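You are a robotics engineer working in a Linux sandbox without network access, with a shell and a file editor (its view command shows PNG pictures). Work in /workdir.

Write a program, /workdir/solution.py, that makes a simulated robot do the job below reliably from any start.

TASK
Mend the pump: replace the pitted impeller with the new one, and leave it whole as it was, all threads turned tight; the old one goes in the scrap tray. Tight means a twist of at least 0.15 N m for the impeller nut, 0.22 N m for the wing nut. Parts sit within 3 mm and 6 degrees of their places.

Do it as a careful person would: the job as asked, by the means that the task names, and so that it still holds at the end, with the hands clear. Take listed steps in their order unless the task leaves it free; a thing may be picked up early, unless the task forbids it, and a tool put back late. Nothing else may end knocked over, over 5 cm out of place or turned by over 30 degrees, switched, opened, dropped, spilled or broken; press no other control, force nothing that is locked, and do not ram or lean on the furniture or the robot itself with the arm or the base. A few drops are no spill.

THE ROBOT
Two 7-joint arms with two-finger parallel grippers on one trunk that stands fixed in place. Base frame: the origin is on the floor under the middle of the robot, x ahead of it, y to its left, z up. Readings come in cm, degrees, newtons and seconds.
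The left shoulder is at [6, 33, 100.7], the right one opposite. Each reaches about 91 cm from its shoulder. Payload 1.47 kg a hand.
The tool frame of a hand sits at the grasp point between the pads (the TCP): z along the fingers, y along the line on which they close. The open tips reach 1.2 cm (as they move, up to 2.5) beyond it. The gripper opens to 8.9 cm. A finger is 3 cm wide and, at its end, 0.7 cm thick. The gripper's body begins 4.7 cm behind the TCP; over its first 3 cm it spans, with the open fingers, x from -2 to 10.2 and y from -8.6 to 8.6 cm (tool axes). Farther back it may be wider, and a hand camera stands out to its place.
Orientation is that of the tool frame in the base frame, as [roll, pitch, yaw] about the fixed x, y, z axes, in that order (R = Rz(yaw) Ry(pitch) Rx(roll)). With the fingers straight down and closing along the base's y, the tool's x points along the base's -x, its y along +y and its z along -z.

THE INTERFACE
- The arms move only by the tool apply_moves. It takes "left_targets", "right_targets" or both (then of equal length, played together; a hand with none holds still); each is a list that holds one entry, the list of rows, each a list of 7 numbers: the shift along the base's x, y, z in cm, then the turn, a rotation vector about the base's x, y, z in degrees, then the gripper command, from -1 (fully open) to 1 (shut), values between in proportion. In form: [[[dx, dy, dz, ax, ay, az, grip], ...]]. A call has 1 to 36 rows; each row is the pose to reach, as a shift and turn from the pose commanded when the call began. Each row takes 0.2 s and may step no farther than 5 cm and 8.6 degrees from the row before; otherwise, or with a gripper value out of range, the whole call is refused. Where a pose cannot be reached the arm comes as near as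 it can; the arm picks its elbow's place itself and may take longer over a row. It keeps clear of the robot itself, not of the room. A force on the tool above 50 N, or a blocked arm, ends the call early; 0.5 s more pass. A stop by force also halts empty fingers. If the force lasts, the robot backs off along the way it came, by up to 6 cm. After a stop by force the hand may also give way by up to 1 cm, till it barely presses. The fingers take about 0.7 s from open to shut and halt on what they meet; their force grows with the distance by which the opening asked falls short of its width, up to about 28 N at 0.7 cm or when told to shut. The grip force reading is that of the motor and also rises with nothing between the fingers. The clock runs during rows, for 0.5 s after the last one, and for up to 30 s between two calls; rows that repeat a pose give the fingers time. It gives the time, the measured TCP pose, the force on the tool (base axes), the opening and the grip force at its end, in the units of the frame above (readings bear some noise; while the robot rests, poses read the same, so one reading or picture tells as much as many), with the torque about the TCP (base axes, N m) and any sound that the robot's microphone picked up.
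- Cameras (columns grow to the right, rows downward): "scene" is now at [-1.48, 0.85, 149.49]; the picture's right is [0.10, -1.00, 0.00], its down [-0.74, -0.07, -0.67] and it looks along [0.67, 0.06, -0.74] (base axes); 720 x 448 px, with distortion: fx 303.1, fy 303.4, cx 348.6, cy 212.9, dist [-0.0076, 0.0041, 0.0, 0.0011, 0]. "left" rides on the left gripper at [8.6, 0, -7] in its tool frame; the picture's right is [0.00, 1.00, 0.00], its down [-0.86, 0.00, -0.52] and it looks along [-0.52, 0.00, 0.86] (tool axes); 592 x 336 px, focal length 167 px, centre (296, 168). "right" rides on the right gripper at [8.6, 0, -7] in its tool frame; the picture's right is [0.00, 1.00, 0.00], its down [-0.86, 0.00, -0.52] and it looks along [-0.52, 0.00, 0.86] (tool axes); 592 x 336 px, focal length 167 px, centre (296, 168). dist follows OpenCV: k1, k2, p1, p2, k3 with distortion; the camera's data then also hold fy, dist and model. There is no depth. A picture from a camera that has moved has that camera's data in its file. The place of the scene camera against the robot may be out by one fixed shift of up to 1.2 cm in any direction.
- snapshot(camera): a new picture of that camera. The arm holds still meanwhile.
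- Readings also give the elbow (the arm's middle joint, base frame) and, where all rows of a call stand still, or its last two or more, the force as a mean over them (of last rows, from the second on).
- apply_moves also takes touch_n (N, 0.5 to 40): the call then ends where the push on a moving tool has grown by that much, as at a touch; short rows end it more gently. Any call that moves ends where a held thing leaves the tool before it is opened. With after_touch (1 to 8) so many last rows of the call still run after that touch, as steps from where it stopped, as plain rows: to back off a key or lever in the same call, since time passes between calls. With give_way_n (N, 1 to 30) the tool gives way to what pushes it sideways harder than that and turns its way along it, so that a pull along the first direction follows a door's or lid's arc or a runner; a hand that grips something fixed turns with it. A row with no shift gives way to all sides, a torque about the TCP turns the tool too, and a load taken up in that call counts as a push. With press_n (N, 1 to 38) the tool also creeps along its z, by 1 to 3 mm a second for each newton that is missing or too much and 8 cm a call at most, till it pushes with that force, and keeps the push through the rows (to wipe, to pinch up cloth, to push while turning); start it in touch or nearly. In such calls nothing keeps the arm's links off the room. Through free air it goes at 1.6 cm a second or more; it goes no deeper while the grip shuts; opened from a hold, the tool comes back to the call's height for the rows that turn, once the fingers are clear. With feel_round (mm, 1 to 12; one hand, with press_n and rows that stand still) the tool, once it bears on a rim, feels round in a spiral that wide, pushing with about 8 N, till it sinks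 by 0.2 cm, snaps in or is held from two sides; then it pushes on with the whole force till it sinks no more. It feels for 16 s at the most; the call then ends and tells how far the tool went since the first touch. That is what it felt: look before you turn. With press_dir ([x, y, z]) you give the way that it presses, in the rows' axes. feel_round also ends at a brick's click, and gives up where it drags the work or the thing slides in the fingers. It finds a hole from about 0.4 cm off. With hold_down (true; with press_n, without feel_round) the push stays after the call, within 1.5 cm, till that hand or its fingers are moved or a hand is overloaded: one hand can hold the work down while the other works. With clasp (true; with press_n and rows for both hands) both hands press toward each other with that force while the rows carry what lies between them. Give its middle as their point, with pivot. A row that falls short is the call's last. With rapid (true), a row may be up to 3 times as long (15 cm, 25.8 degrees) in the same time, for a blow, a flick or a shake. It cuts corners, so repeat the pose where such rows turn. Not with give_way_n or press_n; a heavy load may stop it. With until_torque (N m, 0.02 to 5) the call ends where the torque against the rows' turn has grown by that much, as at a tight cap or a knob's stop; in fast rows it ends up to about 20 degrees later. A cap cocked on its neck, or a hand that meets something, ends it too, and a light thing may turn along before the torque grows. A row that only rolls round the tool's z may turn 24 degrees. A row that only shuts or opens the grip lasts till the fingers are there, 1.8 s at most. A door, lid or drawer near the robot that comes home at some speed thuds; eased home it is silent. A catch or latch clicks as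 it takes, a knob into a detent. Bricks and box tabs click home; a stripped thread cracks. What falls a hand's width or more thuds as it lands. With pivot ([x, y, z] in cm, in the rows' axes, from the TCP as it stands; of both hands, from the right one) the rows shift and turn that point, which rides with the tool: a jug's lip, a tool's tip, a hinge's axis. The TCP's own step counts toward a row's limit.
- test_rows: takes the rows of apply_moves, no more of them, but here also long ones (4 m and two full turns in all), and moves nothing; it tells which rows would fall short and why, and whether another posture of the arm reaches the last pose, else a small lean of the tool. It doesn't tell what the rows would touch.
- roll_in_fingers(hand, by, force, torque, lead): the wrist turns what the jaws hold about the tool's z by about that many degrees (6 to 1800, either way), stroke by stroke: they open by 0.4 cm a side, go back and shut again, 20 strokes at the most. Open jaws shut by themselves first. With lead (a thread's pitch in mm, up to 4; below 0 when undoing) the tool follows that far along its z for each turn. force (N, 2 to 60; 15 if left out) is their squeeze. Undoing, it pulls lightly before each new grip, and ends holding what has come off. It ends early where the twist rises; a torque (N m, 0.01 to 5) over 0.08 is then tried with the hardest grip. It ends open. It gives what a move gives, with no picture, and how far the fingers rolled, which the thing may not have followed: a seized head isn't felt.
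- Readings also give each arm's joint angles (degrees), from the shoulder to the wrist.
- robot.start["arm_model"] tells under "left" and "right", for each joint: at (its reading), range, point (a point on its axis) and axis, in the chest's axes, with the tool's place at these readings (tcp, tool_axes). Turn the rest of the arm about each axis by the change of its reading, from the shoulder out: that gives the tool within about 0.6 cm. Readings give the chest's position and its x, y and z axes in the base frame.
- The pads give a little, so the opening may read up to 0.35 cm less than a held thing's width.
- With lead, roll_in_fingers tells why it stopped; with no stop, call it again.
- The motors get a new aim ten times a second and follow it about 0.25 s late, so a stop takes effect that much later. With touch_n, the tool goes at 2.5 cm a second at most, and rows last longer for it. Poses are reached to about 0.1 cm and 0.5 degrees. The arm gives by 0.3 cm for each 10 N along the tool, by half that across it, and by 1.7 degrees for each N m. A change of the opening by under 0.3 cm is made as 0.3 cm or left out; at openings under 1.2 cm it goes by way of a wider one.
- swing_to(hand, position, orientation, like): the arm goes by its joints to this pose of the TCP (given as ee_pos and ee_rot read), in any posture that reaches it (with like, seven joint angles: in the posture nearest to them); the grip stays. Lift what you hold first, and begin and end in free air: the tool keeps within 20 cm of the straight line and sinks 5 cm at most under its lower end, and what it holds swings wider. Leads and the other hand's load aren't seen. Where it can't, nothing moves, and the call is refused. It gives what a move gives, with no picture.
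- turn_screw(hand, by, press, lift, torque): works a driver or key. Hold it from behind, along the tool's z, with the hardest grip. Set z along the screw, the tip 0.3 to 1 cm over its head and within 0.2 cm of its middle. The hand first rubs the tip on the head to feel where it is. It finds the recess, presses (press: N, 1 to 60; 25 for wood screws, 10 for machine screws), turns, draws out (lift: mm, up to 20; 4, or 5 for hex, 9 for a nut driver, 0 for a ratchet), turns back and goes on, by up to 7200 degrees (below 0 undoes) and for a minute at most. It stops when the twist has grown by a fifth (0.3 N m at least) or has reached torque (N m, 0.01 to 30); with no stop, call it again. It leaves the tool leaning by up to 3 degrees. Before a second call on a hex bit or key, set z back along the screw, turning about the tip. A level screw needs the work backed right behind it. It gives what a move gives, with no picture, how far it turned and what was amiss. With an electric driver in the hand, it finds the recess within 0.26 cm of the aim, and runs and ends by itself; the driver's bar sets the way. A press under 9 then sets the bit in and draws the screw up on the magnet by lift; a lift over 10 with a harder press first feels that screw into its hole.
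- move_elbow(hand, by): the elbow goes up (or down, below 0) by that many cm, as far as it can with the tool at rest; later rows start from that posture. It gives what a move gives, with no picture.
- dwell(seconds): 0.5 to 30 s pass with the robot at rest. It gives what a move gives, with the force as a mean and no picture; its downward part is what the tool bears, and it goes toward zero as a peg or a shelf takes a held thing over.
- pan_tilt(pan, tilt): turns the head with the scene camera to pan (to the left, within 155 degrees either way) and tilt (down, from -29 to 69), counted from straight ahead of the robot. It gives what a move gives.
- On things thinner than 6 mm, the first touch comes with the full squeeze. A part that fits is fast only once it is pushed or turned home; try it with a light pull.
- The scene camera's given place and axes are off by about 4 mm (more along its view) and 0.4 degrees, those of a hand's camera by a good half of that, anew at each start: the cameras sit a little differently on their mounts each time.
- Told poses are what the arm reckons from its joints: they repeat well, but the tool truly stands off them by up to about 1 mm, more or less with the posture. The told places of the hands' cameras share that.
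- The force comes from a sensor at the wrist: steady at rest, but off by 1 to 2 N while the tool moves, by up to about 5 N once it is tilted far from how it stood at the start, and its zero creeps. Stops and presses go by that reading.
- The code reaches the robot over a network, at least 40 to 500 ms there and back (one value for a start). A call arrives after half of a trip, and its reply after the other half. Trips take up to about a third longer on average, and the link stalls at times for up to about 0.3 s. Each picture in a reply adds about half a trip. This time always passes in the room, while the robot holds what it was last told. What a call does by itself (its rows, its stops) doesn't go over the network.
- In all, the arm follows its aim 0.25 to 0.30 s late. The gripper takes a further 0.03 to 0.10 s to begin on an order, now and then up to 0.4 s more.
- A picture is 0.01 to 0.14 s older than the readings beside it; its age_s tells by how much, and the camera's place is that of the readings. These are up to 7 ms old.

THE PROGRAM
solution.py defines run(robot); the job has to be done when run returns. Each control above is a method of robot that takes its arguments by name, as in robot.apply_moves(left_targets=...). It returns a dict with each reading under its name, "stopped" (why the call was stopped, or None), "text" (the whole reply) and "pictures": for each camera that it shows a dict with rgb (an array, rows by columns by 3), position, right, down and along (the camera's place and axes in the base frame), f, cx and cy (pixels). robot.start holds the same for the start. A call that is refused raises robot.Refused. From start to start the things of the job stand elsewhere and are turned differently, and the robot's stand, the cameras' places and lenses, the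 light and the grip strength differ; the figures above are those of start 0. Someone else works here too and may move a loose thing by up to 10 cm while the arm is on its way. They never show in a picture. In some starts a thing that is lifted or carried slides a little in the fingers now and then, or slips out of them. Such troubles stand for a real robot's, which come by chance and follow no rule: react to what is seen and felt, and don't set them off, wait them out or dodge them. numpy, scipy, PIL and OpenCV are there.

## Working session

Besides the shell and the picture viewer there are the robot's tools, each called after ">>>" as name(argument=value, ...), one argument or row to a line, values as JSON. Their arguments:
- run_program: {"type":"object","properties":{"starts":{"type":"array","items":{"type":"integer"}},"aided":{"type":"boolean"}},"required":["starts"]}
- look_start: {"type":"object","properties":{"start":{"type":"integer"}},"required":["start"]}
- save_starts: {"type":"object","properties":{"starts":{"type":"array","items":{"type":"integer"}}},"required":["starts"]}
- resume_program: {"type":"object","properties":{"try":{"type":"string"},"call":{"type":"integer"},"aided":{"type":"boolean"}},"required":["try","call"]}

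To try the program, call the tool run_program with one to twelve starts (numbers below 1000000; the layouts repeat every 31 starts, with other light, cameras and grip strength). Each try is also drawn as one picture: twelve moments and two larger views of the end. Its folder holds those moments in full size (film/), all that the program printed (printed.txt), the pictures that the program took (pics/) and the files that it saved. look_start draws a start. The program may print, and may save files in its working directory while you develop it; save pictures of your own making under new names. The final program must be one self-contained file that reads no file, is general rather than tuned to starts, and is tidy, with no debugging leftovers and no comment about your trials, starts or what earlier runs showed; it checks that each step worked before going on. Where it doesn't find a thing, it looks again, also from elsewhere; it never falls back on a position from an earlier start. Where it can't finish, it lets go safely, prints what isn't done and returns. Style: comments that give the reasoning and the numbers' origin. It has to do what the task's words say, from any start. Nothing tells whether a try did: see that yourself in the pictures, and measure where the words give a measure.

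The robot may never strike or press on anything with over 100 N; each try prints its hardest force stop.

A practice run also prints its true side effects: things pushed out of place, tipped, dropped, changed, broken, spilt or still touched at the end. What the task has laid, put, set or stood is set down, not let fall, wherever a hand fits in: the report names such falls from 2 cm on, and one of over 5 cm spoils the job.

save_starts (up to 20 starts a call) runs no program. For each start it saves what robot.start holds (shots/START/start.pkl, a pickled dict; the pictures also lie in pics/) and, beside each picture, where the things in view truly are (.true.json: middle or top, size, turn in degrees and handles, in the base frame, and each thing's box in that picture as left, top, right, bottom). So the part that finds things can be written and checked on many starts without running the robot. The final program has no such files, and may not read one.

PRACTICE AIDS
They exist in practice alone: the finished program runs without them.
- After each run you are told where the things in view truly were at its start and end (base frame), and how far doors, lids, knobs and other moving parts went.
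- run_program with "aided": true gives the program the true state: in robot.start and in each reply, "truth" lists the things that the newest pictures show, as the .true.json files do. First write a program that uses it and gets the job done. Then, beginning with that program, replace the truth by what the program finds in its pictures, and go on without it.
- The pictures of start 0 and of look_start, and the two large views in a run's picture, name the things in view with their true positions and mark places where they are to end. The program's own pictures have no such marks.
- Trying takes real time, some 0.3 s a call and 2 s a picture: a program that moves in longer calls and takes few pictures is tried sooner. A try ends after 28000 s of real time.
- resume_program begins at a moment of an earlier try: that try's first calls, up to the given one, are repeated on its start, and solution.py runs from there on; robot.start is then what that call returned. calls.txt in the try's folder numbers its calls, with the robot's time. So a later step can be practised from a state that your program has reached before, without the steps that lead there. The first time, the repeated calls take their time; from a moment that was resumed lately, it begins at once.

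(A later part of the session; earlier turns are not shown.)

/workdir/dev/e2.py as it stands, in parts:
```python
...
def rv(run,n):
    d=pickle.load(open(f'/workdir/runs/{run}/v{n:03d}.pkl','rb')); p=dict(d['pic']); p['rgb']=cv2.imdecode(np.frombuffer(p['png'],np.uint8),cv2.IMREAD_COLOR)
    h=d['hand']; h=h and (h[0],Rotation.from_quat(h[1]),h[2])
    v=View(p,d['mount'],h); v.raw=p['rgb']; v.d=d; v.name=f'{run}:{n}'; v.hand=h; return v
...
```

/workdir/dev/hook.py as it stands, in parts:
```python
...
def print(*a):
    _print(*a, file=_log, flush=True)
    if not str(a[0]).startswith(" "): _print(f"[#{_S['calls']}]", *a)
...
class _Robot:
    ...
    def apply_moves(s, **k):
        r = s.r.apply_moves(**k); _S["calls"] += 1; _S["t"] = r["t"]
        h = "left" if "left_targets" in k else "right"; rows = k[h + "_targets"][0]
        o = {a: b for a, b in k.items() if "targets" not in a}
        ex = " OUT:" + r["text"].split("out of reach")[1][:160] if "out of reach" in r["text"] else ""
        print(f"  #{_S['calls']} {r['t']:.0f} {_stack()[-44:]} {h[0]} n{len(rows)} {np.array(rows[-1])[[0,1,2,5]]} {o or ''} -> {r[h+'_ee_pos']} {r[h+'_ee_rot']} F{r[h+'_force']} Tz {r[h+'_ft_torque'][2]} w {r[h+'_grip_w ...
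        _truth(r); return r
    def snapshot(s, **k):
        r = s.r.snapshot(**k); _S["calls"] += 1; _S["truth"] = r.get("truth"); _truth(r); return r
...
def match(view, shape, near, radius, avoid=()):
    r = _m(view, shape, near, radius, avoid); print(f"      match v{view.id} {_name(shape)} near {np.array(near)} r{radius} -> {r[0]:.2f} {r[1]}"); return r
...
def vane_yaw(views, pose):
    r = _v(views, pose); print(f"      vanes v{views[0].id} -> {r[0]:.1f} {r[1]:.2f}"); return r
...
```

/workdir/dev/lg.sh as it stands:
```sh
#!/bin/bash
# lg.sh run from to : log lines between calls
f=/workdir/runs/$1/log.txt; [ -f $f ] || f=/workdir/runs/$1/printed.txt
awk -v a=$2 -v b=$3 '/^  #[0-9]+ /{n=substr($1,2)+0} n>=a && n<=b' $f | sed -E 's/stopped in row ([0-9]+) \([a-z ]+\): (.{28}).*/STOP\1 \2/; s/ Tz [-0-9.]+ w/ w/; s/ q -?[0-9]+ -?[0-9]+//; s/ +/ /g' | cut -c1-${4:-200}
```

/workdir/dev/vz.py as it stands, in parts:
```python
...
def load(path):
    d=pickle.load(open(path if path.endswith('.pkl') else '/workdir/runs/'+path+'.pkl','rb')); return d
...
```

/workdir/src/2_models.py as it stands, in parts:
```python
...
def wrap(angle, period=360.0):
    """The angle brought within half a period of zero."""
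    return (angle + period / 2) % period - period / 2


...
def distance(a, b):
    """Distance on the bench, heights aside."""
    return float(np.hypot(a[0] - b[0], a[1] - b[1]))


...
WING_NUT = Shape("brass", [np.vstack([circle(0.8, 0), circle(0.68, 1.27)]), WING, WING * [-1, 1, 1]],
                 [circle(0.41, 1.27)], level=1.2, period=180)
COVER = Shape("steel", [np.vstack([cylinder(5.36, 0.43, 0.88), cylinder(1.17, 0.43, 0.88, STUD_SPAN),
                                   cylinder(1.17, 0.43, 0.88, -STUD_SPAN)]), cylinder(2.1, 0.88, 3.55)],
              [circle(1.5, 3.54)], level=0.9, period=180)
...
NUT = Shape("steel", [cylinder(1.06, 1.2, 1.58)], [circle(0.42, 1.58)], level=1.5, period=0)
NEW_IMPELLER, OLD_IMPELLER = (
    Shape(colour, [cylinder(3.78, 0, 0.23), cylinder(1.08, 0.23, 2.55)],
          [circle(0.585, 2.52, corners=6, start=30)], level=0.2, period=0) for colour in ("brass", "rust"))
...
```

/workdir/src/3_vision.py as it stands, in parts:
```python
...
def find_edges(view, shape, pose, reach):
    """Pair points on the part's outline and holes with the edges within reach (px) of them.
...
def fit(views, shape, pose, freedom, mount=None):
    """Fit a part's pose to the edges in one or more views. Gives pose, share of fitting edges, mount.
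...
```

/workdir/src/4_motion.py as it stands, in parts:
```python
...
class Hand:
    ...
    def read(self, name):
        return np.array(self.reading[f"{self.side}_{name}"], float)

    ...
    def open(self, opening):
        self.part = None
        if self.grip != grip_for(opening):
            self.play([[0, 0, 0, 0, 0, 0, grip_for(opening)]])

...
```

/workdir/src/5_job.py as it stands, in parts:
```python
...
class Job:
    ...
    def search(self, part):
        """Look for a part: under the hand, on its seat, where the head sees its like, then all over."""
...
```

```bash
cd /workdir; nproc; cat > dev/t20.py <<'E'
exec(open('/workdir/dev/e2.py').read())
import os,re
from multiprocessing import Pool
SH={'wing nut':WING_NUT,'impeller nut':NUT,'pump cover':COVER,'new impeller':NEW_IMPELLER,'pitted impeller':OLD_IMPELLER}
v=rv('018_start10',30); print(v.d['where']); print(v.d['truth'])
E
python3 dev/t20.py; grep -a -n -E "match|fit |Trouble" runs/018_start10/printed.txt | tail -42 | cut -c1-170
```

```text
2
put_on>fetch>pick_up>resight
[{'name': 'new impeller', 'centre': [55.2, -15.7, 75.3], 'size': [7.6, 7.6, 2.6], 'yaw': -158.0, 'tilt': 0, 'foot_top_z': [74.0, 76.6]}, {'name': 'pump cover', 'centre': [58.1, 46.0, 75.8], 'size': [16.0, 10.8, 3.6], 'yaw': -90.0, 'tilt': 0, 'foot_top_z': [74.0, 77.6]}, {'name': 'impeller nut', 'centre': [52.1, -3.5, 74.8], 'size': [2.2, 2.2, 1.6], 'yaw': 46.0, 'tilt': 0, 'foot_top_z': [74.0, 75.6]}, {'name': 'wing nut', 'centre': [53.7, 5.6, 75.1], 'size': [3.8, 1.7, 2.3], 'yaw': -142.0, 'tilt': 0, 'foot_top_z': [74.0, 76.3]}, {'name': 'wing nut', 'centre': [61.1, -3.5, 75.1], 'size': [3.8, 1.7, 2.3], 'yaw': -110.0, 'tilt': 0, 'foot_top_z': [74.0, 76.3]}, {'name': 'pitted impeller', 'centre': [62.6, 25.0, 75.7], 'size': [7.6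, 7.6, 2.6], 'yaw': -45.0, 'tilt': 0, 'foot_top_z': [74.4, 77.0]}, {'name': 'scrap tray', 'top': [62.7, 24.8, 74.4], 'size': [15.4, 12.4], 'yaw': -12.0}, {'name': 'leaflet', 'centre': [94.7, -2.2, 87.3], 'size': [42.0, 19.3, 26.5], 'yaw': -86.0, 'tilt': 0, 'foot_top_z': [74.0, 100.5]}, {'name': 'scrap tray', 'centre': [62.7, 24.8, 75.5], 'size': [16.0, 13.0, 3.0], 'yaw': -12.0, 'tilt': 0, 'foot_top_z': [74.0, 77.0]}]
431:      fit v39 NUT from [  48.13   -5.39   74.07 2024.81] -> [  48.11   -5.22   74.07 2024.81] q 0.48 
435:      match v40 NUT near [  48.11   -5.22   74.07 2024.81] r13 -> 0.56 [  37.71   -4.17   74.07 2024.81]
436:      fit v40 NUT from [  37.71   -4.17   74.07 2024.81] -> [  37.71   -4.17   74.07 2024.81] q 0.00 
437:Trouble in the step 'tighten the impeller nut': it is not where it was.
441:      match v41 NUT near [  48.18   -5.22   74.07 2024.81] r13 -> 0.53 [  52.08   -3.35   74.07 2024.81]
442:      fit v41 NUT from [  52.08   -3.35   74.07 2024.81] -> [  52.     -3.45   74.07 2024.81] q 1.00 
446:      match v42 NUT near [  52.     -3.45   74.07 2024.81] r13 -> 0.52 [  52.08   -3.45   74.07 2024.81]
447:      fit v42 NUT from [  52.08   -3.45   74.07 2024.81] -> [  51.97   -3.46   74.07 2024.81] q 1.00 
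450:      match v43 NUT near [  51.97   -3.46   74.07 2024.81] r13 -> 0.75 [  48.15   -5.33   74.07 2024.81]
451:      fit v43 NUT from [  48.15   -5.33   74.07 2024.81] -> [  48.11   -5.21   74.07 2024.81] q 0.42 
455:      match v44 NUT near [  48.11   -5.21   74.07 2024.81] r13 -> 0.57 [  37.71   -4.15   74.07 2024.81]
456:      fit v44 NUT from [  37.71   -4.15   74.07 2024.81] -> [  37.71   -4.15   74.07 2024.81] q 0.00 
457:Trouble in the step 'tighten the impeller nut': it is not where it was.
461:      match v45 NUT near [  48.14   -5.23   74.07 2024.81] r13 -> 0.52 [  52.12   -3.36   74.07 2024.81]
462:      fit v45 NUT from [  52.12   -3.36   74.07 2024.81] -> [  51.99   -3.44   74.07 2024.81] q 1.00 
466:      match v46 NUT near [  51.99   -3.44   74.07 2024.81] r13 -> 0.54 [  52.07   -3.44   74.07 2024.81]
467:      fit v46 NUT from [  52.07   -3.44   74.07 2024.81] -> [  51.96   -3.45   74.07 2024.81] q 1.00 
470:      match v47 NUT near [  51.96   -3.45   74.07 2024.81] r13 -> 0.75 [  48.06   -5.4    74.07 2024.81]
471:      fit v47 NUT from [  48.06   -5.4    74.07 2024.81] -> [  48.1    -5.24   74.07 2024.81] q 0.46 
475:      match v48 NUT near [  48.1    -5.24   74.07 2024.81] r13 -> 0.56 [  37.62   -4.11   74.07 2024.81]
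476:      fit v48 NUT from [  37.62   -4.11   74.07 2024.81] -> [  37.62   -4.11   74.07 2024.81] q 0.00 
477:Trouble in the step 'tighten the impeller nut': it is not where it was.
482:      match v49 NUT near [  48.14   -5.21   74.07 2024.81] r13 -> 0.53 [  52.12   -3.42   74.07 2024.81]
483:      fit v49 NUT from [  52.12   -3.42   74.07 2024.81] -> [  51.98   -3.45   74.07 2024.81] q 1.00 
487:      match v50 NUT near [  51.98   -3.45   74.07 2024.81] r13 -> 0.52 [  52.06   -3.53   74.07 2024.81]
488:      fit v50 NUT from [  52.06   -3.53   74.07 2024.81] -> [  51.96   -3.43   74.07 2024.81] q 1.00 
491:      match v51 NUT near [  51.96   -3.43   74.07 2024.81] r13 -> 0.75 [  48.14   -5.38   74.07 2024.81]
492:      fit v51 NUT from [  48.14   -5.38   74.07 2024.81] -> [  48.12   -5.24   74.07 2024.81] q 0.43 
496:      match v52 NUT near [  48.12   -5.24   74.07 2024.81] r13 -> 0.57 [  37.64   -4.1    74.07 2024.81]
497:      fit v52 NUT from [  37.64   -4.1    74.07 2024.81] -> [  37.71   -3.98   74.07 2024.81] q 0.50 
500:      match v53 NUT near [  37.71   -3.98   74.07 2024.81] r13 -> 0.40 [  25.12   -2.68   74.07 2024.81]
501:      fit v53 NUT from [  25.12   -2.68   74.07 2024.81] -> [  25.12   -2.68   74.07 2024.81] q 0.00 
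502:Trouble in the step 'tighten the impeller nut': it is not where it was.
506:      match v54 NUT near [  37.68   -4.03   74.07 2024.81] r13 -> 0.34 [  34.84   -9.15   74.07 2024.81]
507:      fit v54 NUT from [  34.84   -9.15   74.07 2024.81] -> [  35.03   -9.12   74.07 2024.81] q 0.16 
510:      match v55 NUT near [  67.93    9.95   82.47 2024.81] r0.1 -> 0.13 [  68.05    9.89   82.47 2024.81]
511:      match v55 NUT near [  67.93    9.95   82.87 2024.81] r0.1 -> 0.10 [  68.05    9.89   82.87 2024.81]
512:      match v55 NUT near [  67.93    9.95   83.27 2024.81] r0.1 -> 0.03 [  68.05    9.89   83.27 2024.81]
513:      match v55 NUT near [  67.94    9.98   74.07 2024.81] r13 -> 0.58 [  63.71    0.88   74.07 2024.81]
514:      fit v55 NUT from [  63.71    0.88   74.07 2024.81] -> [  63.81    0.86   74.07 2024.81] q 0.50 
515:Trouble in the step 'tighten the impeller nut': the hand found no way to it.
517:Not done: tighten the impeller nut; fit the cover; tighten a wing nut; tighten a wing nut.
```

```bash
cd /workdir; cat > dev/t20.py <<'E'
exec(open('/workdir/dev/e2.py').read())
import os,re
from multiprocessing import Pool
cv2.setNumThreads(1)
SH={'wing nut':WING_NUT,'impeller nut':NUT,'pump cover':COVER,'new impeller':NEW_IMPELLER,'pitted impeller':OLD_IMPELLER}
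def job(a):
    run,n=a; v=rv(run,n); out=[]
    if v.hand is None or not v.d['truth'] or not re.search('resight|search',v.d['where']): return out
    for name,sh in SH.items():
        if name in('pump cover','new impeller') and n%3: continue
        ts=[t for t in v.d['truth'] if t['name']==name]
        avoid=[]; near=np.array([*v.hand[0][:2],74.0,0])
        for k in range(3):
            s,p=match(v,sh,near,13,avoid)
            if s<0.2: break
            avoid.append((p,sh.radius))
            t=[t for t in ts if distance(t['centre'],p)<1 and t['foot_top_z'][0]<74.6]
            if t: p[2]=t[0]['foot_top_z'][0]
            p2,q,_=fit([v],sh,p,[.5,.5,0,8*bool(sh.period)])
            npts=len(find_edges(v,sh,p2,2)[0])
            out.append((run,n,name,k,bool(t),s,q,npts,*p2[:2],distance(p2,near)))
    return out
jobs=[(r.split('/')[-1],int(f[-7:-4])) for r in ['runs/018_start10','runs/018_start9','runs/018_start13','runs/018_start7','runs/018_start3','runs/018_start14','runs/017_start0'] for f in sorted(glob.glob('/workdir/'+r+'/v*.pkl'))]
with Pool(2) as P: res=sum(P.map(job,jobs,8),[])
pickle.dump(res,open('/workdir/dev/t20.pkl','wb'))
for name in SH:
    T=np.array([r[5:8] for r in res if r[2]==name and r[4]]); F=np.array([r[5:8] for r in res if r[2]==name and not r[4]])
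    print(name,len(T),len(F))
    if len(T): print('  true  s',np.percentile(T[:,0],[0,2,10,50]),'q',np.percentile(T[:,1],[0,2,10,50]),'n',np.percentile(T[:,2],[0,2,10,50]))
    if len(F): print('  false s',np.percentile(F[:,0],[50,90,98,100]),'q',np.percentile(F[:,1],[50,90,98,100]))
    for r in res:
        if r[2]==name and ((r[4] and r[6]<0.6) or (not r[4] and r[6]>0.55)): print('    ',r[:5],np.array(r[5:]))
E
time python3 dev/t20.py | cut -c1-150 | head -120
```

```text
wing nut 176 421
  true  s [0.451 0.522 0.629 0.729] q [0.    0.182 0.433 0.866] n [ 2.  19.5 53.5 74.5]
  false s [0.498 0.5   0.592 0.719] q [0.    0.262 0.448 0.769]
     ('018_start10', 12, 'wing nut', 1, True) [ 0.672  0.295 89.    60.942 -2.839 11.157]
     ('018_start10', 28, 'wing nut', 0, False) [  0.64    0.567 120.     60.817  -3.889  12.991]
     ('018_start9', 24, 'wing nut', 0, True) [ 0.674  0.312 97.    59.375 12.522  9.175]
     ('018_start9', 34, 'wing nut', 0, True) [ 0.737  0.5   34.    58.709 12.513  8.637]
     ('018_start9', 35, 'wing nut', 0, True) [ 0.79   0.312 48.    59.713 12.105  9.201]
     ('018_start13', 20, 'wing nut', 0, True) [  0.684   0.404  88.     64.029 -24.434   8.734]
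     ('018_start13', 26, 'wing nut', 0, True) [  0.675   0.2   120.     62.354   4.808   9.975]
     ('018_start13', 29, 'wing nut', 2, False) [ 0.48   0.623 54.    62.449  3.585 13.805]
     ('018_start13', 38, 'wing nut', 0, True) [  0.68    0.389 109.     64.211 -24.392  10.796]
     ('018_start13', 45, 'wing nut', 0, True) [  0.682   0.407 109.     64.181 -24.403  10.81 ]
     ('018_start13', 52, 'wing nut', 0, True) [  0.675   0.434 111.     64.187 -24.412  10.894]
     ('018_start13', 55, 'wing nut', 0, True) [  0.72    0.582  79.     64.186 -24.464  10.747]
     ('018_start13', 67, 'wing nut', 0, True) [  0.68    0.432 107.     64.249 -24.421  10.726]
     ('018_start7', 29, 'wing nut', 0, True) [ 0.747  0.32  51.    53.458 -3.766 10.555]
     ('018_start7', 30, 'wing nut', 0, True) [  0.654   0.242 126.     70.836 -14.862  10.924]
     ('018_start7', 37, 'wing nut', 0, True) [ 0.572  0.462 13.    53.561 -3.784 13.223]
     ('018_start3', 29, 'wing nut', 0, True) [ 0.672  0.397 79.    60.151 -7.688 10.95 ]
     ('018_start3', 30, 'wing nut', 0, True) [  0.664   0.257 103.     60.27   -7.849  10.824]
     ('018_start3', 34, 'wing nut', 2, True) [ 0.451  0.     2.    59.278 -8.935  7.958]
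     ('018_start14', 20, 'wing nut', 0, True) [ 0.629  0.321 81.    59.663  1.622 12.023]
     ('018_start14', 31, 'wing nut', 0, True) [  0.649   0.163 106.     70.829 -25.491  10.865]
     ('018_start14', 35, 'wing nut', 0, True) [ 0.619  0.205 77.    59.681  1.575 11.928]
     ('018_start14', 36, 'wing nut', 0, True) [ 0.647  0.098 63.    59.577  1.546 11.926]
     ('017_start0', 28, 'wing nut', 0, True) [ 0.562  0.571 57.    55.104 13.399 13.519]
     ('017_start0', 29, 'wing nut', 0, True) [ 0.71   0.537 40.    63.95  -9.563 11.535]
     ('017_start0', 31, 'wing nut', 1, False) [  0.503   0.647  17.     63.201 -12.823   8.719]
     ('017_start0', 35, 'wing nut', 1, False) [  0.473   0.769  13.     62.92  -13.003   8.555]
     ('017_start0', 40, 'wing nut', 0, True) [  0.644   0.152 181.     63.556 -10.029  10.161]
impeller nut 51 567
  true  s [0.452 0.489 0.526 0.685] q [0.482 0.491 0.621 0.978] n [24. 46. 46. 62.]
  false s [0.443 0.487 0.609 0.764] q [0.    0.459 0.589 0.938]
     ('018_start10', 15, 'impeller nut', 0, False) [ 0.413  0.574 61.    58.338 39.352  6.506]
     ('018_start10', 15, 'impeller nut', 1, False) [ 0.41   0.581 62.    58.396 52.462  6.624]
     ('018_start10', 45, 'impeller nut', 2, False) [ 0.296  0.938 48.    51.902 -3.427  4.168]
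     ('018_start9', 19, 'impeller nut', 0, False) [ 0.417  0.567 60.    58.361 46.667  6.622]
     ('018_start9', 19, 'impeller nut', 1, False) [ 0.414  0.583 60.    58.43  33.532  6.53 ]
     ('018_start9', 38, 'impeller nut', 1, False) [ 0.416  0.574 47.    58.331 33.416  6.689]
     ('018_start9', 39, 'impeller nut', 0, False) [ 0.418  0.571 63.    58.41  33.536  6.534]
     ('018_start9', 39, 'impeller nut', 1, False) [ 0.416  0.587 63.    58.337 46.626  6.573]
     ('018_start9', 40, 'impeller nut', 0, False) [ 0.541  0.608 74.    58.548 33.713  6.419]
     ('018_start9', 40, 'impeller nut', 1, False) [ 0.532  0.627 75.    58.472 46.478  6.391]
     ('018_start13', 15, 'impeller nut', 2, False) [  0.382   0.59   61.     59.876 -46.039   6.562]
     ('018_start13', 29, 'impeller nut', 2, False) [  0.439   0.564  39.     62.064 -11.476   6.173]
     ('018_start7', 19, 'impeller nut', 0, False) [ 0.403  0.581 62.    58.29  40.619  6.583]
     ('018_start7', 19, 'impeller nut', 1, False) [ 0.387  0.565 62.    58.395 27.476  6.577]
     ('018_start7', 30, 'impeller nut', 0, True) [  0.806   0.594 133.     51.916 -16.844   9.915]
     ('018_start7', 39, 'impeller nut', 0, True) [  0.452   0.482  83.     51.902 -16.732   0.19 ]
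     ('018_start7', 42, 'impeller nut', 0, False) [ 0.398  0.574 47.    58.286 27.414  6.62 ]
     ('018_start7', 42, 'impeller nut', 1, False) [ 0.395  0.596 47.    58.201 40.767  6.745]
     ('018_start7', 43, 'impeller nut', 0, False) [ 0.404  0.571 63.    58.41  27.511  6.528]
     ('018_start7', 43, 'impeller nut', 1, False) [ 0.395  0.587 63.    58.299 40.571  6.548]
     ('018_start7', 44, 'impeller nut', 0, False) [ 0.511  0.56  75.    58.549 27.623  6.467]
     ('018_start7', 44, 'impeller nut', 1, False) [ 0.51   0.627 75.    58.399 40.423  6.378]
     ('018_start3', 19, 'impeller nut', 0, False) [ 0.424  0.593 59.    58.319 54.068  6.633]
     ('018_start3', 43, 'impeller nut', 0, False) [ 0.408  0.587 46.    58.309 40.826  6.723]
     ('018_start3', 43, 'impeller nut', 1, False) [ 0.407  0.587 46.    58.222 54.206  6.669]
     ('018_start3', 44, 'impeller nut', 0, False) [ 0.415  0.581 62.    58.335 54.077  6.562]
     ('018_start3', 45, 'impeller nut', 0, False) [ 0.508  0.622 74.    58.461 53.901  6.4  ]
     ('018_start14', 15, 'impeller nut', 0, False) [  0.4     0.576  59.     59.845 -46.119   6.613]
     ('018_start14', 15, 'impeller nut', 1, False) [  0.396   0.583  60.     59.912 -32.992   6.538]
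     ('018_start14', 39, 'impeller nut', 2, False) [  0.417   0.587  46.     59.74  -46.227   6.654]
     ('018_start14', 40, 'impeller nut', 0, False) [  0.398   0.581  62.     59.87  -46.118   6.595]
     ('018_start14', 40, 'impeller nut', 1, False) [  0.39    0.581  62.     59.916 -33.007   6.544]
     ('018_start14', 41, 'impeller nut', 0, False) [  0.493   0.639  72.     60.09  -33.148   6.433]
     ('018_start14', 41, 'impeller nut', 1, False) [  0.486   0.608  74.     60.01  -45.983   6.449]
     ('017_start0', 16, 'impeller nut', 0, False) [ 0.701  0.667 15.    62.482  3.4   12.205]
     ('017_start0', 19, 'impeller nut', 0, False) [ 0.433  0.6   60.    58.364 36.561  6.403]
     ('017_start0', 19, 'impeller nut', 1, False) [ 0.423  0.567 60.    58.339 49.591  6.649]
     ('017_start0', 28, 'impeller nut', 0, True) [ 0.826  0.491 53.    60.982 22.208  3.225]
     ('017_start0', 44, 'impeller nut', 0, False) [ 0.608  0.553 46.    64.035 -3.48   9.312]
pump cover 7 164
  true  s [0.792 0.793 0.8   0.831] q [1. 1. 1. 1.] n [234.   234.84 238.2  281.  ]
  false s [0.343 0.424 0.513 0.638] q [0.05  0.25  0.337 0.403]
new impeller 22 131
  true  s [0.774 0.794 0.851 0.898] q [0.791 0.823 0.878 0.966] n [ 65.   75.5 120.5 156. ]
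  false s [0.354 0.401 0.461 0.464] q [0.    0.106 0.314 0.393]
pitted impeller 15 421
  true  s [0.47  0.482 0.517 0.595] q [0.734 0.75  0.84  0.964] n [128.   128.28 137.8  160.  ]
  false s [0.313 0.371 0.409 0.496] q [0.    0.148 0.274 0.433]
real	2m6.302s
user	3m42.456s
sys	0m18.883s
```

```bash
cd /workdir; cat > dev/t21.py <<'E'
exec(open('/workdir/dev/e2.py').read())
import re
# vane yaw against truth, on the bench and in the hand
for run in sorted(glob.glob('runs/018_*')):
    run=run[5:]; row=[]
    for f in sorted(glob.glob(f'runs/{run}/v*.pkl')):
        d=pickle.load(open(f,'rb'))
        if not d['where'].startswith('put_on') or not d['hand'] or not re.search('pick_up|measure_hold',d['where']): continue
        t=[x for x in d['truth'] or [] if x['name']=='new impeller']
        if not t or distance(t[0]['centre'],d['hand'][0])>2 or 79<t[0]['foot_top_z'][0]<81: continue
        t=t[0]; v=rv(run,int(f[-7:-4])); p=np.array([*t['centre'][:2],t['foot_top_z'][0],0])
        p,q,_=fit([v],NEW_IMPELLER,p,[.3,.3,0.4*('hold' in d['where']),0]); y,s=vane_yaw([v],p)
        row.append(f"{'H' if 'hold' in d['where'] else 'b'}{v.hand[0][2]-p[2]:.0f}:{wrap(y-t['yaw'],60):+.1f}/{s:.1f}")
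        if len(row)>8: break
    print(run,*row)
E
python3 dev/t21.py; grep -a -B9 "not down" runs/018_start7/printed.txt | cut -c1-150; grep -a -h "tighten " runs/018_start{3,5,8}/printed.txt | grep -E "w 2\.[12]" | sed -E 's/.*(#[0-9]+).*Tz ([-0-9.]+).*/\1 \2/' | tr '\n' ' '
```

```text
018_start10 b15:-0.3/0.8 b8:-1.4/1.3 b4:-1.5/1.6 b16:+0.8/2.9 b8:+0.3/3.2 b4:+0.2/1.9 H4:-0.1/3.2
018_start11 b16:-0.9/5.2 b8:-1.1/3.8 b4:-1.1/1.4 H4:+1.2/3.1
018_start12 b16:-0.4/4.1 b8:-1.4/5.0 b4:-0.9/2.5 H4:-2.3/1.8
018_start13 b16:-0.6/3.3 b8:-1.2/3.5 b4:-2.5/1.5 H4:-0.6/1.1 b16:-1.1/5.5 b8:-1.1/5.8 b4:-0.0/3.0 H4:-0.7/1.1 b16:-1.2/5.7
018_start14 b16:-1.1/5.2 b8:-1.4/5.7 b4:-1.2/3.7 H4:+0.1/2.0
018_start2 b15:+0.6/2.3 b8:+0.6/3.5 b4:+0.7/2.5 H4:+1.3/2.6
018_start3 b15:-0.6/4.3 b8:-0.6/5.8 b4:-1.0/4.7 b16:-0.4/4.1 b8:+0.3/5.7 b4:+0.4/5.5 H4:+1.0/3.6
018_start4 b16:-0.8/4.4 b8:-0.7/5.7 b4:-1.8/4.5 H4:-0.8/3.5
018_start5 b16:-0.6/4.1 b8:-1.0/5.1 b4:-1.3/4.0 H4:-1.2/2.5
018_start7 b16:-0.7/4.7 b8:-0.3/5.6 b4:-0.1/4.8 H4:+0.5/3.6 H4:+0.8/3.8
018_start8 b16:-1.2/2.1 b16:-1.4/2.0 b9:-1.0/3.7 b4:-1.1/2.6 b16:-0.7/3.7 b8:+0.1/5.6 b4:-1.1/5.5 H4:-0.5/3.5
018_start9 b16:-0.6/0.9 b8:-0.5/1.6 b4:-1.8/1.4 H4:-2.0/2.4
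      fit v32 NEW_IMPELLER from [67.99  0.08 81.07 89.48] -> [68.    0.08 80.05 89.48] q 0.67 
      match v32 NEW_IMPELLER near [67.99  0.08 81.47 89.48] r0.1 -> 0.76 [68.11 -0.04 81.47 89.48]
      fit v32 NEW_IMPELLER from [67.99  0.08 81.47 89.48] -> [67.99  0.08 80.13 89.48] q 0.75 
      match v32 NEW_IMPELLER near [67.99  0.08 81.87 89.48] r0.1 -> 0.67 [68.11 -0.04 81.87 89.48]
      fit v32 NEW_IMPELLER from [67.99  0.08 81.87 89.48] -> [67.99  0.08 80.39 89.48] q 0.82 
      match v32 NEW_IMPELLER near [67.99  0.08 82.27 89.48] r0.1 -> 0.58 [68.11 -0.04 82.27 89.48]
      fit v32 NEW_IMPELLER from [67.99  0.08 82.27 89.48] -> [67.98  0.09 82.51 89.48] q 0.09 
      match v32 NEW_IMPELLER near [67.99  0.08 82.67 89.48] r0.1 -> 0.49 [68.11 -0.04 82.67 89.48]
      fit v32 NEW_IMPELLER from [67.99  0.08 82.67 89.48] -> [67.98  0.08 82.64 89.48] q 0.09 
Trouble in the step 'fit the new impeller': it is not down on its seat.
#267 0.19 #268 0.18 #269 0.14 #270 0.11 #271 0.09 #272 0.09 #273 0.13 #274 0.15 #275 0.13 #276 0.11 #277 0.13 #278 0.16 #279 0.18 #280 0.18 #281 0.14 #282 0.11 #283 0.08 #284 0.11 #285 0.21 #228 0.08 #229 0.09 #230 0.1 #231 0.13 #232 0.14 #233 0.2 #234 0.1 #235 0.06 #236 0.13 #237 0.15 #238 0.19 #239 0.19 #240 0.18 #241 0.15 #242 0.14 #243 0.08 #244 0.14 #245 0.14 #246 0.16 #247 0.12 #247 0.07 #248 0.07 #249 0.08 #250 0.1 #251 0.13 #252 0.17 #253 0.16 #254 0.12 #255 0.12 #256 0.12 #257 0.12 #258 0.21 #259 0.15 #260 0.12 #261 0.11 #262 0.09 #263 0.11 #264 0.18 #265 0.18 #266 0.14 
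```

```bash
cd /workdir; grep -l roll_in_fingers runs/*/calls.txt | head; for r in runs/018_start{2,3,4,5,7,8,9,11,12,14} runs/017_start{1,6}; do echo -n "$r: "; grep -a -E "screw_on.*(tighten)" $r/printed.txt | head -26 | awk '{for(i=1;i<=NF;i++){if($i=="Tz")tz=$(i+1); if($i=="w")w=$(i+1); if($i=="g")g=$(i+1)}; if(w>2&&w<2.4){printf "%s ",tz; G=g} else if (w>3&&w<3.6) printf "[z %s] ",tz} END{print " g",G}'; done; dev/lg.sh 018_start3 255 290 220 | head -24
```

```text
runs/006_start0/calls.txt
runs/008_start0/calls.txt
runs/009_start0/calls.txt
runs/010_start0/calls.txt
runs/011_start0/calls.txt
runs/012_start0/calls.txt
runs/018_start2: [z 0.03] 0.06 0.08 0.16 0.13 0.14 0.18 0.17 0.2 0.09 0.12 0.16 0.12 0.13 0.18 0.16 0.2 0.13 0.15 0.19 0.28  g 25.6
runs/018_start3: [z -0.01] 0.05 0.19 0.18 0.14 0.11 0.09 0.09 0.13 0.15 0.13 0.11 0.13 0.16 0.18 0.18 0.14 0.11 0.08 0.11 0.21  g 27.7
runs/018_start4: [z 0.0] 0.05 0.07 0.13 0.12 0.19 0.19 0.14 0.15 0.09 0.13 0.18 0.21 0.14 0.13 0.11 0.1 0.1 0.17 0.19 0.14 0.14  g 28.0
runs/018_start5: [z 0.01] 0.02 0.08 0.09 0.1 0.13 0.14 0.2 0.1 0.06 0.13 0.15 0.19 0.19 0.18 0.15 0.14 0.08 0.14 0.14 0.16 0.12  g 27.9
runs/018_start7: [z 0.02] 0.05 0.09 0.13 0.13 0.17 0.15 0.17 0.14 0.04 0.15 0.21 0.13 0.21 0.16 0.11 0.12 0.15 0.17 0.15 0.15 0.1  g 27.7
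runs/018_start8: [z 0.0] 0.03 0.07 0.07 0.08 0.1 0.13 0.17 0.16 0.12 0.12 0.12 0.12 0.21 0.15 0.12 0.11 0.09 0.11 0.18 0.18 0.14  g 27.6
runs/018_start9: [z -0.04] -0.06 -0.02 -0.03 -0.02 -0.02 -0.03 -0.03 -0.03 -0.03 -0.02 -0.02 -0.03 -0.02 -0.02 -0.03 -0.03 -0.03 -0.02 -0.02 -0.02 -0.01 [z -0.04] -0.05 0.02 0.05  g 27.6
runs/018_start11: [z 0.0] 0.04 0.08 0.11 0.13 0.21 0.21 0.2 0.16 0.12 0.09 0.11 0.2 0.18 0.16 0.12 0.13 0.17 0.23  g 28.2
runs/018_start12: [z 0.0] 0.03 0.06 0.07 0.1 0.16 0.17 0.17 0.19 0.1 0.09 0.15 0.14 0.16 0.19 0.09 0.09 0.13 0.16 0.16 0.16 0.14  g 27.7
runs/018_start14: [z 0.01] 0.03 0.06 0.07 0.15 0.17 0.16 0.21 0.18 0.19 0.12 0.05 0.13 0.1 0.18 0.17 0.16 0.13 0.17 0.21 0.2 0.17  g 27.5
runs/017_start1: [z -0.04] 0.01 0.04 0.06 0.09 0.1 0.18  g 28.3
runs/017_start6: [z 0.0] 0.01 0.12 0.15 0.18 0.16 0.15 0.15 0.13 0.13 0.17 0.12 0.12 0.1 0.1 0.13 0.15 0.13 0.16 0.15 0.13 0.17  g 27.8
 #255 572 screw_on>regrip l n14 [ 0. 0. 0. 240.] -> [67.96, 5.0, 85.58] [179.7, 0.1, 95.7] F[1.6, -1.1, 0.2] w 2.16 g 28.2 
 #256 575 screw_on l n11 [ 0. 0. -0.08 -240. ] {'until_torque': 0.08} -> [68.01, 5.03, 85.48] [-179.9, 0.1, -144.9] F[2.9, -0.7, 0.1] w 2.16 g 28.0 
 T impeller nut [68.0, 5.0] foot 82.7 yaw 156.0 tilt 0
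 #257 580 screw_on>regrip l n14 [ 0. 0. 0. 240.] -> [67.99, 5.06, 85.45] [179.9, 0.1, 95.8] F[1.5, -0.8, 0.3] w 2.16 g 28.3 
 #258 585 screw_on l n24 [ 0. 0. -0.08 -240. ] {'until_torque': 0.08} -> [67.97, 4.98, 85.37] [-179.8, 0.0, -144.2] F[0.8, -1.3, 0.3] w 2.16 g 27.8 
 T impeller nut [68.0, 5.0] foot 82.6 yaw -84.0 tilt 0
 #259 589 screw_on>regrip l n14 [ 0. 0. 0. 240.] -> [67.99, 5.03, 85.42] [179.6, 0.3, 95.7] F[2.9, -1.2, 0.3] w 2.21 g 28.4 
 #260 595 screw_on l n24 [ 0. 0. -0.08 -240. ] {'until_torque': 0.08} -> [67.98, 4.99, 85.33] [-179.7, 0.1, -144.5] F[0.6, -0.3, 0.4] w 2.21 g 27.9 
 T impeller nut [68.0, 5.0] foot 82.5 yaw 36.0 tilt 0
 #261 599 screw_on>regrip l n14 [ 0. 0. 0. 240.] -> [67.97, 5.08, 85.32] [179.7, 0.2, 95.8] F[2.9, -1.3, 0.2] w 2.16 g 28.6 
 T impeller nut [68.0, 5.0] foot 82.5 yaw 37.0 tilt 0
 #262 605 screw_on l n24 [ 0. 0. -0.08 -240. ] {'until_torque': 0.08} -> [67.95, 4.99, 85.25] [-179.8, -0.1, -144.4] F[2.8, -3.0, 0.1] w 2.16 g 28.4 
 T impeller nut [68.0, 5.0] foot 82.5 yaw 159.0 tilt 0
 #263 609 screw_on>regrip l n14 [ 0. 0. 0.03 240. ] -> [67.98, 5.06, 85.24] [179.8, 0.2, 95.5] F[1.2, -0.3, 0.3] w 2.21 g 27.3 
 #264 614 screw_on l n24 [ 0. 0. -0.08 -240. ] {'until_torque': 0.08} -> [67.99, 4.97, 85.16] [-179.9, -0.1, -110.7] F[0.4, -0.9, 0.3] w 2.16 g 27.9 STOP22 the torque grew by the amoun
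 T impeller nut [68.0, 5.0] foot 82.4 yaw -52.0 tilt 0
 #265 615 screw_on>tighten l n1 [0. 0. 0. 0.] -> [67.99, 4.97, 85.15] [-179.9, -0.1, -110.7] F[0.3, -0.7, 0.0] w 3.36 g 0.1 
 #266 619 screw_on>tighten>regrip l n11 [ -0.03 0.07 0.07 180. ] -> [68.0, 5.04, 85.21] [-180.0, 0.0, 69.5] F[0.6, -1.7, 0.4] w 2.16 g 27.9 
 #267 620 screw_on>tighten l n2 [ 0. 0. 0. -4.] -> [68.0, 5.06, 85.21] [179.8, 0.0, 66.0] F[3.4, -2.0, 0.1] w 2.16 g 27.4 
 T impeller nut [68.0, 5.0] foot 82.4 yaw -54.0 tilt 0
 #268 621 screw_on>tighten l n2 [ 0. 0. 0. -4.] -> [68.03, 5.1, 85.19] [179.9, -0.2, 61.9] F[3.5, -1.5, 0.1] w 2.21 g 28.1 
 T impeller nut [68.0, 5.0] foot 82.4 yaw -55.0 tilt 0
 #269 622 screw_on>tighten l n2 [ 0. 0. 0. -4.] -> [68.06, 5.13, 85.19] [180.0, -0.1, 58.0] F[4.1, -0.8, 0.0] w 2.21 g 27.4 
 T new impeller [68.0, 5.0] foot 79.8 yaw 89.0 tilt 0
```

```bash
cd /workdir; grep -a -h -o "roll_in_fingers.*" runs/0{06,08,09,10,11,12}_start0/calls.txt | cut -c1-170 | sort | uniq -c | head -20; for r in 010 011 012; do echo == $r; grep -a -i -E "roll|twist" runs/${r}_start0/printed.txt | cut -c1-420 | tail -6; done; for r in runs/018_start{3,5,9}; do echo $r; grep -a -E "screw_on.*(tighten)|T impeller nut" $r/printed.txt | awk '/tighten/{s=1} s' | head -60 | awk '/T impeller nut/{printf "(y%s) ",$9; next} {for(i=1;i<=NF;i++){if($i=="Tz")tz=$(i+1); if($i=="w")w=$(i+1)}; if(w>2&&w<2.4)printf "%s ",tz} END{print ""}'; done
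```

```text
     16 roll_in_fingers
== 010
== 011
twist t 758.8 l [67.96, 5.02, 84.07] [179.8, 0.1] -9.0 F [-3.0, 1.1, 4.7] T [0.04, 0.04, 0.13] w 2.21 27.9 q7 -153.4 q4 62.5
== 012
runs/018_start3
0.05 0.19 (y-54.0) 0.18 (y-55.0) 0.14 0.11 0.09 0.09 0.13 0.15 (y-56.0) 0.13 0.11 0.13 0.16 (y-57.0) 0.18 0.18 0.14 0.11 0.08 (y-58.0) 0.11 0.21 
runs/018_start5
0.02 0.08 (y147.0) 0.09 (y146.0) 0.1 (y144.0) 0.13 (y142.0) 0.14 (y140.0) 0.2 (y138.0) 0.1 (y137.0) 0.06 0.13 (y136.0) 0.15 0.19 0.19 (y135.0) 0.18 0.15 0.14 0.08 (y134.0) 0.14 0.14 0.16 0.12 
runs/018_start9
-0.06 -0.02 (y69.0) -0.03 (y65.0) -0.02 (y61.0) -0.02 (y57.0) -0.03 (y53.0) -0.03 (y49.0) -0.03 (y45.0) -0.03 (y41.0) -0.02 (y37.0) -0.02 (y33.0) -0.03 -0.02 (y25.0) -0.02 (y21.0) -0.03 (y17.0) -0.03 (y13.0) -0.03 (y9.0) -0.02 (y5.0) -0.02 (y1.0) -0.02 (y-3.0) -0.01 (y-7.0) (y112.0) (y-128.0) (y-7.0) (y113.0) (y-127.0) (y-140.0) -0.05 0.02 (y-143.0) 0.05 (y-147.0) 0.09 (y-150.0) 0.06 (y-152.0) 0.09 (y-154.0) 0.11 
```

```bash
cd /workdir; for r in 008 009 010 011 012; do echo == $r; grep -c roll_in runs/${r}_start0/calls.txt; grep -n "roll_in_fingers" runs/${r}_start0/solution.py | cut -c1-220; tail -c 2500 runs/${r}_start0/printed.txt | cut -c1-330 | tail -9; done 2>&1 | head -80
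```

```text
== 008
3
78:        b.call('roll_in_fingers',hand=h,by=-1800,force=15,lead=-1.25); b.show(h,'roll'); tr(b,'impeller nut')
 t 547.4 r [57.91, -19.76, 79.07] [-180.0, -0.1] 0.0 F [0.2, 0.7, -2.0] T [-0.1, 0.05, -0.01] w 2.21 27.4 q7 -171.9 q4 112.5
   >> apply_moves stopped in row 8 (right hand): the force on the tool changed by as much as was asked; the commanded pose now lies on the row's line, as far along as the tool got
setdown t 551.5 r [55.01, -15.46, 77.55] [-180.0, -0.1] -0.1 F [0.8, 0.6, -2.0] T [-0.08, 0.11, -0.01] w 2.21 28.0 q7 -165.9 q4 116.6
      T new impeller [55.0, -15.4, 75.3] -58.0 0 [74.0, 76.6]
   >> apply_moves stopped in row 10 (left hand): the force on the tool changed by as much as was asked; the commanded pose now lies on the row's line, as far along as the tool got
vanes t 572.8 l [55.05, -15.43, 77.44] [179.8, 0.1] 31.9 F [0.0, -0.4, 0.7] T [0.03, -0.02, -0.01] w 4.05 0.7 q7 -90.1 q4 59.3
hub t 576.3 l [54.96, -15.38, 77.57] [179.8, 0.1] 31.9 F [0.4, -1.0, 1.8] T [-0.08, -0.15, 0.0] w 2.21 28.3 q7 -89.9 q4 59.9
      T new impeller [68.1, 5.0, 87.3] -90.0 0 [85.9, 88.6]
      T new impeller [68.1, 5.0, 85.5] -90.0 0 [84.2, 86.9]
== 009
3
hub t 679.0 l [55.14, -15.18, 77.64] [-180.0, -0.2] 20.3 F [-0.3, 0.1, 0.0] T [0.11, -0.03, -0.01] w 2.21 27.9 q7 -104.6 q4 60.7
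   >> apply_moves stops so far: 7, the hardest at 71 N
   >> apply_moves stops so far: 7, the hardest at 71 N
   >> apply_moves stops so far: 7, the hardest at 71 N
   >> apply_moves stops so far: 7, the hardest at 71 N
      T new impeller [67.9, 5.0, 87.2] -91.0 0 [85.9, 88.5]
   >> apply_moves stops so far: 7, the hardest at 71 N
   >> apply_moves stops so far: 7, the hardest at 71 N
      T new impeller [68.1, 5.0, 85.2] -90.0 1 [83.9, 86.6]
== 010
3
not held
== 011
3
      T impeller nut [68.0, 5.0, 83.5] 172.0 0 [82.7, 84.3]
tight t 889.3 l [67.98, 5.05, 84.76] [180.0, 0.1] 262.9 F [0.0, -0.2, 2.5] T [0.05, 0.0, 0.08] w 2.18 27.7 q7 104.0 q4 62.8
      T impeller nut [68.0, 5.0, 83.5] 168.0 0 [82.7, 84.3]
tight t 890.6 l [67.98, 5.05, 84.76] [-179.9, 0.1] 259.0 F [-0.4, -0.1, 2.2] T [0.05, -0.06, 0.07] w 2.18 28.2 q7 100.3 q4 62.7
      T impeller nut [68.0, 5.0, 83.5] 164.0 0 [82.7, 84.3]
tight t 891.9 l [67.98, 5.05, 84.76] [-179.9, 0.1] 254.9 F [0.1, -0.8, 0.5] T [0.04, -0.1, 0.05] w 2.18 28.0 q7 96.5 q4 62.7
      T impeller nut [68.0, 5.0, 83.5] 160.0 0 [82.7, 84.3]
tight t 893.3 l [67.97, 5.05, 84.76] [-179.9, 0.1] 250.9 F [-0.2, 0.0, 0.0] T [0.03, -0.1, 0.02] w 2.18 27.5 q7 92.8 q4 62.7
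      T impeller nut [68.0, 5.0, 83.5] 156.0 0 [82.7, 84.3]
== 012
3
on t 1153.7 l [67.94, 11.77, 85.99] [-179.8, 0.0] 269.7 F [-0.2, -0.5, 0.0] T [0.08, 0.0, 0.0] w 1.56 28.0 q7 107.5 q4 73.1
      T wing nut [68.0, 11.8, 84.2] 88.0 0 [83.0, 85.3]
      T wing nut [54.0, -7.0, 75.1] 160.0 0 [74.0, 76.3]
turn t 1156.2 l [67.94, 11.94, 85.9] [179.8, 0.3] 90.1 F [-5.4, 2.9, 2.6] T [0.18, 0.01, 0.01] w 1.56 28.0 q7 -59.9 q4 72.5
      T wing nut [68.0, 11.8, 84.1] -91.0 0 [83.0, 85.3]
      T wing nut [54.0, -7.0, 75.1] 160.0 0 [74.0, 76.3]
pull t 1157.3 l [67.95, 11.94, 85.9] [179.7, 0.3] 90.1 F [-2.1, 2.0, -4.5] T [0.11, 0.01, 0.01] w 1.56 28.2 q7 -60.0 q4 72.2
      T wing nut [68.0, 11.8, 84.1] -91.0 0 [83.0, 85.3]
      T wing nut [54.0, -7.0, 75.1] 160.0 0 [74.0, 76.3]
```

```bash
cd /workdir; grep -a -E "screw_on.*(tighten|inspect)" runs/018_start5/printed.txt | sed -n 20,25p | cut -c1-200; sed -n 246,251p runs/018_start5/calls.txt | cut -c1-200
cat > solution.py <<'E'
import numpy as np
def run(robot):
    def show(r,tag):
        h=H; t=[x for x in r.get('truth') or [] if x['name']=='impeller nut']
        print(tag,r[h+'_ee_rot'][2],'Tz',r[h+'_ft_torque'][2],'w',r[h+'_grip_width'],'g',r[h+'_gripper_force'],[(x['yaw'],x['foot_top_z']) for x in t])
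    s=robot.start; H='left' if s['left_ee_pos'][2]<88 else 'right'
    show(s,'start')
    mv=lambda rows,**k: robot.apply_moves(**{H+'_targets':[rows]},**k)
    for k in range(2):
        r=robot.roll_in_fingers(hand=H,by=120,force=60,torque=0.25,lead=1.25); show(r,'roll'); print(r['text'][:500]); 
        show(mv([[0,0,0,0,0,0,0.2]]),'open')
    show(mv([[0,0,0,0,0,0,1]]),'shut')
    for k in range(25): show(mv([[0,0,0,0,0,1.5,1]]),'undo')
E
```

```text
  #245 614 screw_on>tighten r n2 [ 0.  0.  0. -4.]  -> [67.94, -10.08, 85.11] [-179.7, -0.1, 51.1] F[-2.9, -1.0, 0.1] Tz 0.14 w 2.17 g 27.4 q 9 -28  
  #246 615 screw_on>tighten r n2 [ 0.  0.  0. -4.]  -> [67.95, -10.06, 85.1] [-179.7, -0.1, 46.7] F[-0.6, -0.1, 0.0] Tz 0.16 w 2.2 g 28.4 q 8 -23  
  #247 617 screw_on>tighten r n2 [ 0.  0.  0. -4.]  -> [67.93, -10.06, 85.1] [-179.8, -0.3, 42.8] F[0.4, 0.1, -0.6] Tz 0.12 w 2.2 g 27.9 q 7 -20  
  #248 619 screw_on>inspect r n1 [0. 0. 0. 0.]  -> [67.97, -10.15, 85.14] [-179.8, -0.3, 42.8] F[-0.7, -0.4, -0.1] Tz 0.01 w 3.43 g 0.0 q 7 -20  
  #249 620 screw_on>inspect r n2 [0.  0.  3.5 0. ]  -> [67.97, -10.12, 88.6] [-179.9, -0.4, 42.8] F[0.1, -0.4, -0.2] Tz 0.0 w 3.43 g 0.1 q 8 -20  
  #250 VIEW 33 screw_on>inspect
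246 615.4 s apply_moves
247 616.9 s apply_moves
248 618.9 s apply_moves
249 620.1 s apply_moves
250 620.5 s snapshot
251 621.8 s apply_moves
```

>>> resume_program(
  try="018_start5",
  call=247,
  aided=true,
)

```text
start 5: the program ran to its end; ended at 673 s after 30 calls; force stops 0; side effects: pump nut is still touched; picture: runs/019_start5/film.png
truly, at the start (base frame, cm): new impeller middle [63.4, -24.2, 75.3], turned 162.0 degrees; pump cover middle [68.0, -10.0, 83.2], turned -90.0 degrees; wing nut middle [68.0, -3.2, 83.4], turned -90.0 degrees; wing nut middle [68.0, -16.8, 83.4], turned -90.0 degrees; scrap tray top [64.2, 5.0, 74.4], turned 12.0 degrees; scrap tray middle [64.2, 5.0, 75.5], turned 12.0 degrees
truly, at the end (base frame, cm): new impeller middle [68.0, -10.0, 81.1], turned -150.0 degrees; pump cover middle [59.5, -41.0, 75.8], turned -90.0 degrees; impeller nut middle [68.0, -10.0, 83.2], turned 144.0 degrees; wing nut middle [53.3, -4.9, 75.1], turned 177.0 degrees; wing nut middle [55.0, -18.5, 75.1], turned -112.0 degrees; pitted impeller middle [64.2, 4.9, 75.7], turned -89.0 degrees; scrap tray top [64.2, 5.0, 74.4], turned 12.0 degrees; scrap tray middle [64.2, 5.0, 75.5], turned 12.0 degrees; leaflet middle [93.0, -9.8, 87.3], turned -98.0 degrees
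start 42.8 Tz 0.12 w 2.2 g 28.2 []
roll -77.5 Tz 0.01 w 3.29 g 0.0 []
t: 626.4
left_ee_pos: [39.97, 38.0, 102.72]
left_ee_rot: [-179.9, -0.1, -141.7]
left_force: [0.1, -0.5, 0.9]
left_mean force: [-0.04, -0.48, 0.78]
left_ft_torque: [0.07, 0.01, 0.0]
left_grip_width: 8.89
left_gripper_force: 0.1
left_joint angles: [30.7, -31.8, -31.3, 131.6, -16.2, 76.8, -134.4]
left_elbow: [-2.6, 41.3, 128.0]
right_ee_pos: [67.96, -10.01, 85.02]
right_ee_rot: [-179.9, 0.4, -77.5]
right_force: [0.0, -0.8, 0.0]
right_mean force: [-0.3, -0.38, -0.61]
right_ft_torque: [0.13, 0.0, 0.0
open -77.5 Tz 0.01 w 3.57 g 0.2 []
roll -63.4 Tz 0.01 w 3.25 g 0.0 []
t: 644.4
left_ee_pos: [39.97, 38.0, 102.72]
left_ee_rot: [-179.9, -0.1, -141.7]
left_force: [-0.2, -0.4, 0.5]
left_mean force: [-0.17, -0.43, 0.68]
left_ft_torque: [0.07, -0.04, 0.0]
left_grip_width: 8.89
left_gripper_force: 0.1
left_joint angles: [30.7, -31.8, -31.3, 131.6, -16.2, 76.8, -134.4]
left_elbow: [-2.6, 41.3, 128.0]
right_ee_pos: [67.95, -9.96, 84.98]
right_ee_rot: [180.0, 0.4, -63.4]
right_force: [-0.1, -0.3, 0.0]
right_mean force: [-0.02, -0.41, -0.07]
right_ft_torque: [0.05, -0.02,
open -63.4 Tz 0.01 w 3.57 g 0.1 []
shut -63.4 Tz 0.05 w 2.17 g 28.2 []
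undo -62.1 Tz -0.07 w 2.17 g 28.1 []
undo -60.5 Tz -0.09 w 2.17 g 28.0 []
undo -59.1 Tz -0.07 w 2.17 g 27.8 []
undo -57.6 Tz -0.16 w 2.17 g 27.8 []
undo -56.2 Tz -0.14 w 2.17 g 27.7 []
undo -54.6 Tz -0.19 w 2.17 g 27.5 []
undo -53.2 Tz -0.16 w 2.17 g 28.1 []
undo -51.8 Tz -0.13 w 2.17 g 28.3 []
undo -50.2 Tz -0.17 w 2.2 g 28.1 []
undo -48.5 Tz -0.17 w 2.2 g 28.3 []
undo -47.0 Tz -0.13 w 2.2 g 28.2 []
undo -45.7 Tz -0.1 w 2.2 g 27.4 []
undo -43.9 Tz -0.15 w 2.2 g 27.8 []
undo -42.5 Tz -0.12 w 2.2 g 27.7 []
undo -41.0 Tz -0.13 w 2.2 g 27.8 []
undo -39.6 Tz -0.09 w 2.17 g 27.8 []
undo -38.1 Tz -0.11 w 2.17 g 28.1 []
undo -36.7 Tz -0.09 w 2.17 g 27.5 []
undo -35.0 Tz -0.14 w 2.17 g 28.2 []
undo -33.5 Tz -0.14 w 2.17 g 28.1 []
undo -32.1 Tz -0.15 w 2.17 g 27.2 []
undo -30.6 Tz -0.13 w 2.17 g 28.0 []
undo -29.1 Tz -0.15 w 2.17 g 28.0 []
undo -27.4 Tz -0.09 w 2.17 g 27.4 []
undo -25.8 Tz -0.08 w 2.17 g 27.9 []
```

```bash
cd /workdir; cat > solution.py <<'E'
import numpy as np
def run(robot):
    def show(r,tag):
        h=H; t=[x for x in r.get('truth') or [] if x['name']=='impeller nut']
        print(tag,r[h+'_ee_rot'][2],'Tz',r[h+'_ft_torque'][2],'w',r[h+'_grip_width'],[(x['yaw']) for x in t],end=' | ' if tag=='' else '\n')
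    s=robot.start; H='left' if s['left_ee_pos'][2]<88 else 'right'
    show(robot.snapshot(camera=H)|{k:v for k,v in s.items() if k.startswith(H)},'start')
    mv=lambda rows,**k: robot.apply_moves(**{H+'_targets':[rows]},**k)
    for k,tq in enumerate((0.17,0.2,0.3)):
        r=robot.roll_in_fingers(hand=H,by=120,force=60,torque=tq,lead=1.25); show(r,'roll'); print([l for l in r['text'].split('\n') if not l.startswith(('left','right','t:','chest','head'))], r['stopped'])
    show(mv([[0,0,0,0,0,0,1]]),'shut')
    for k in range(20): show(mv([[0,0,0,0,0,1.5,1]]),'')
E
```

```text
(no output)
```

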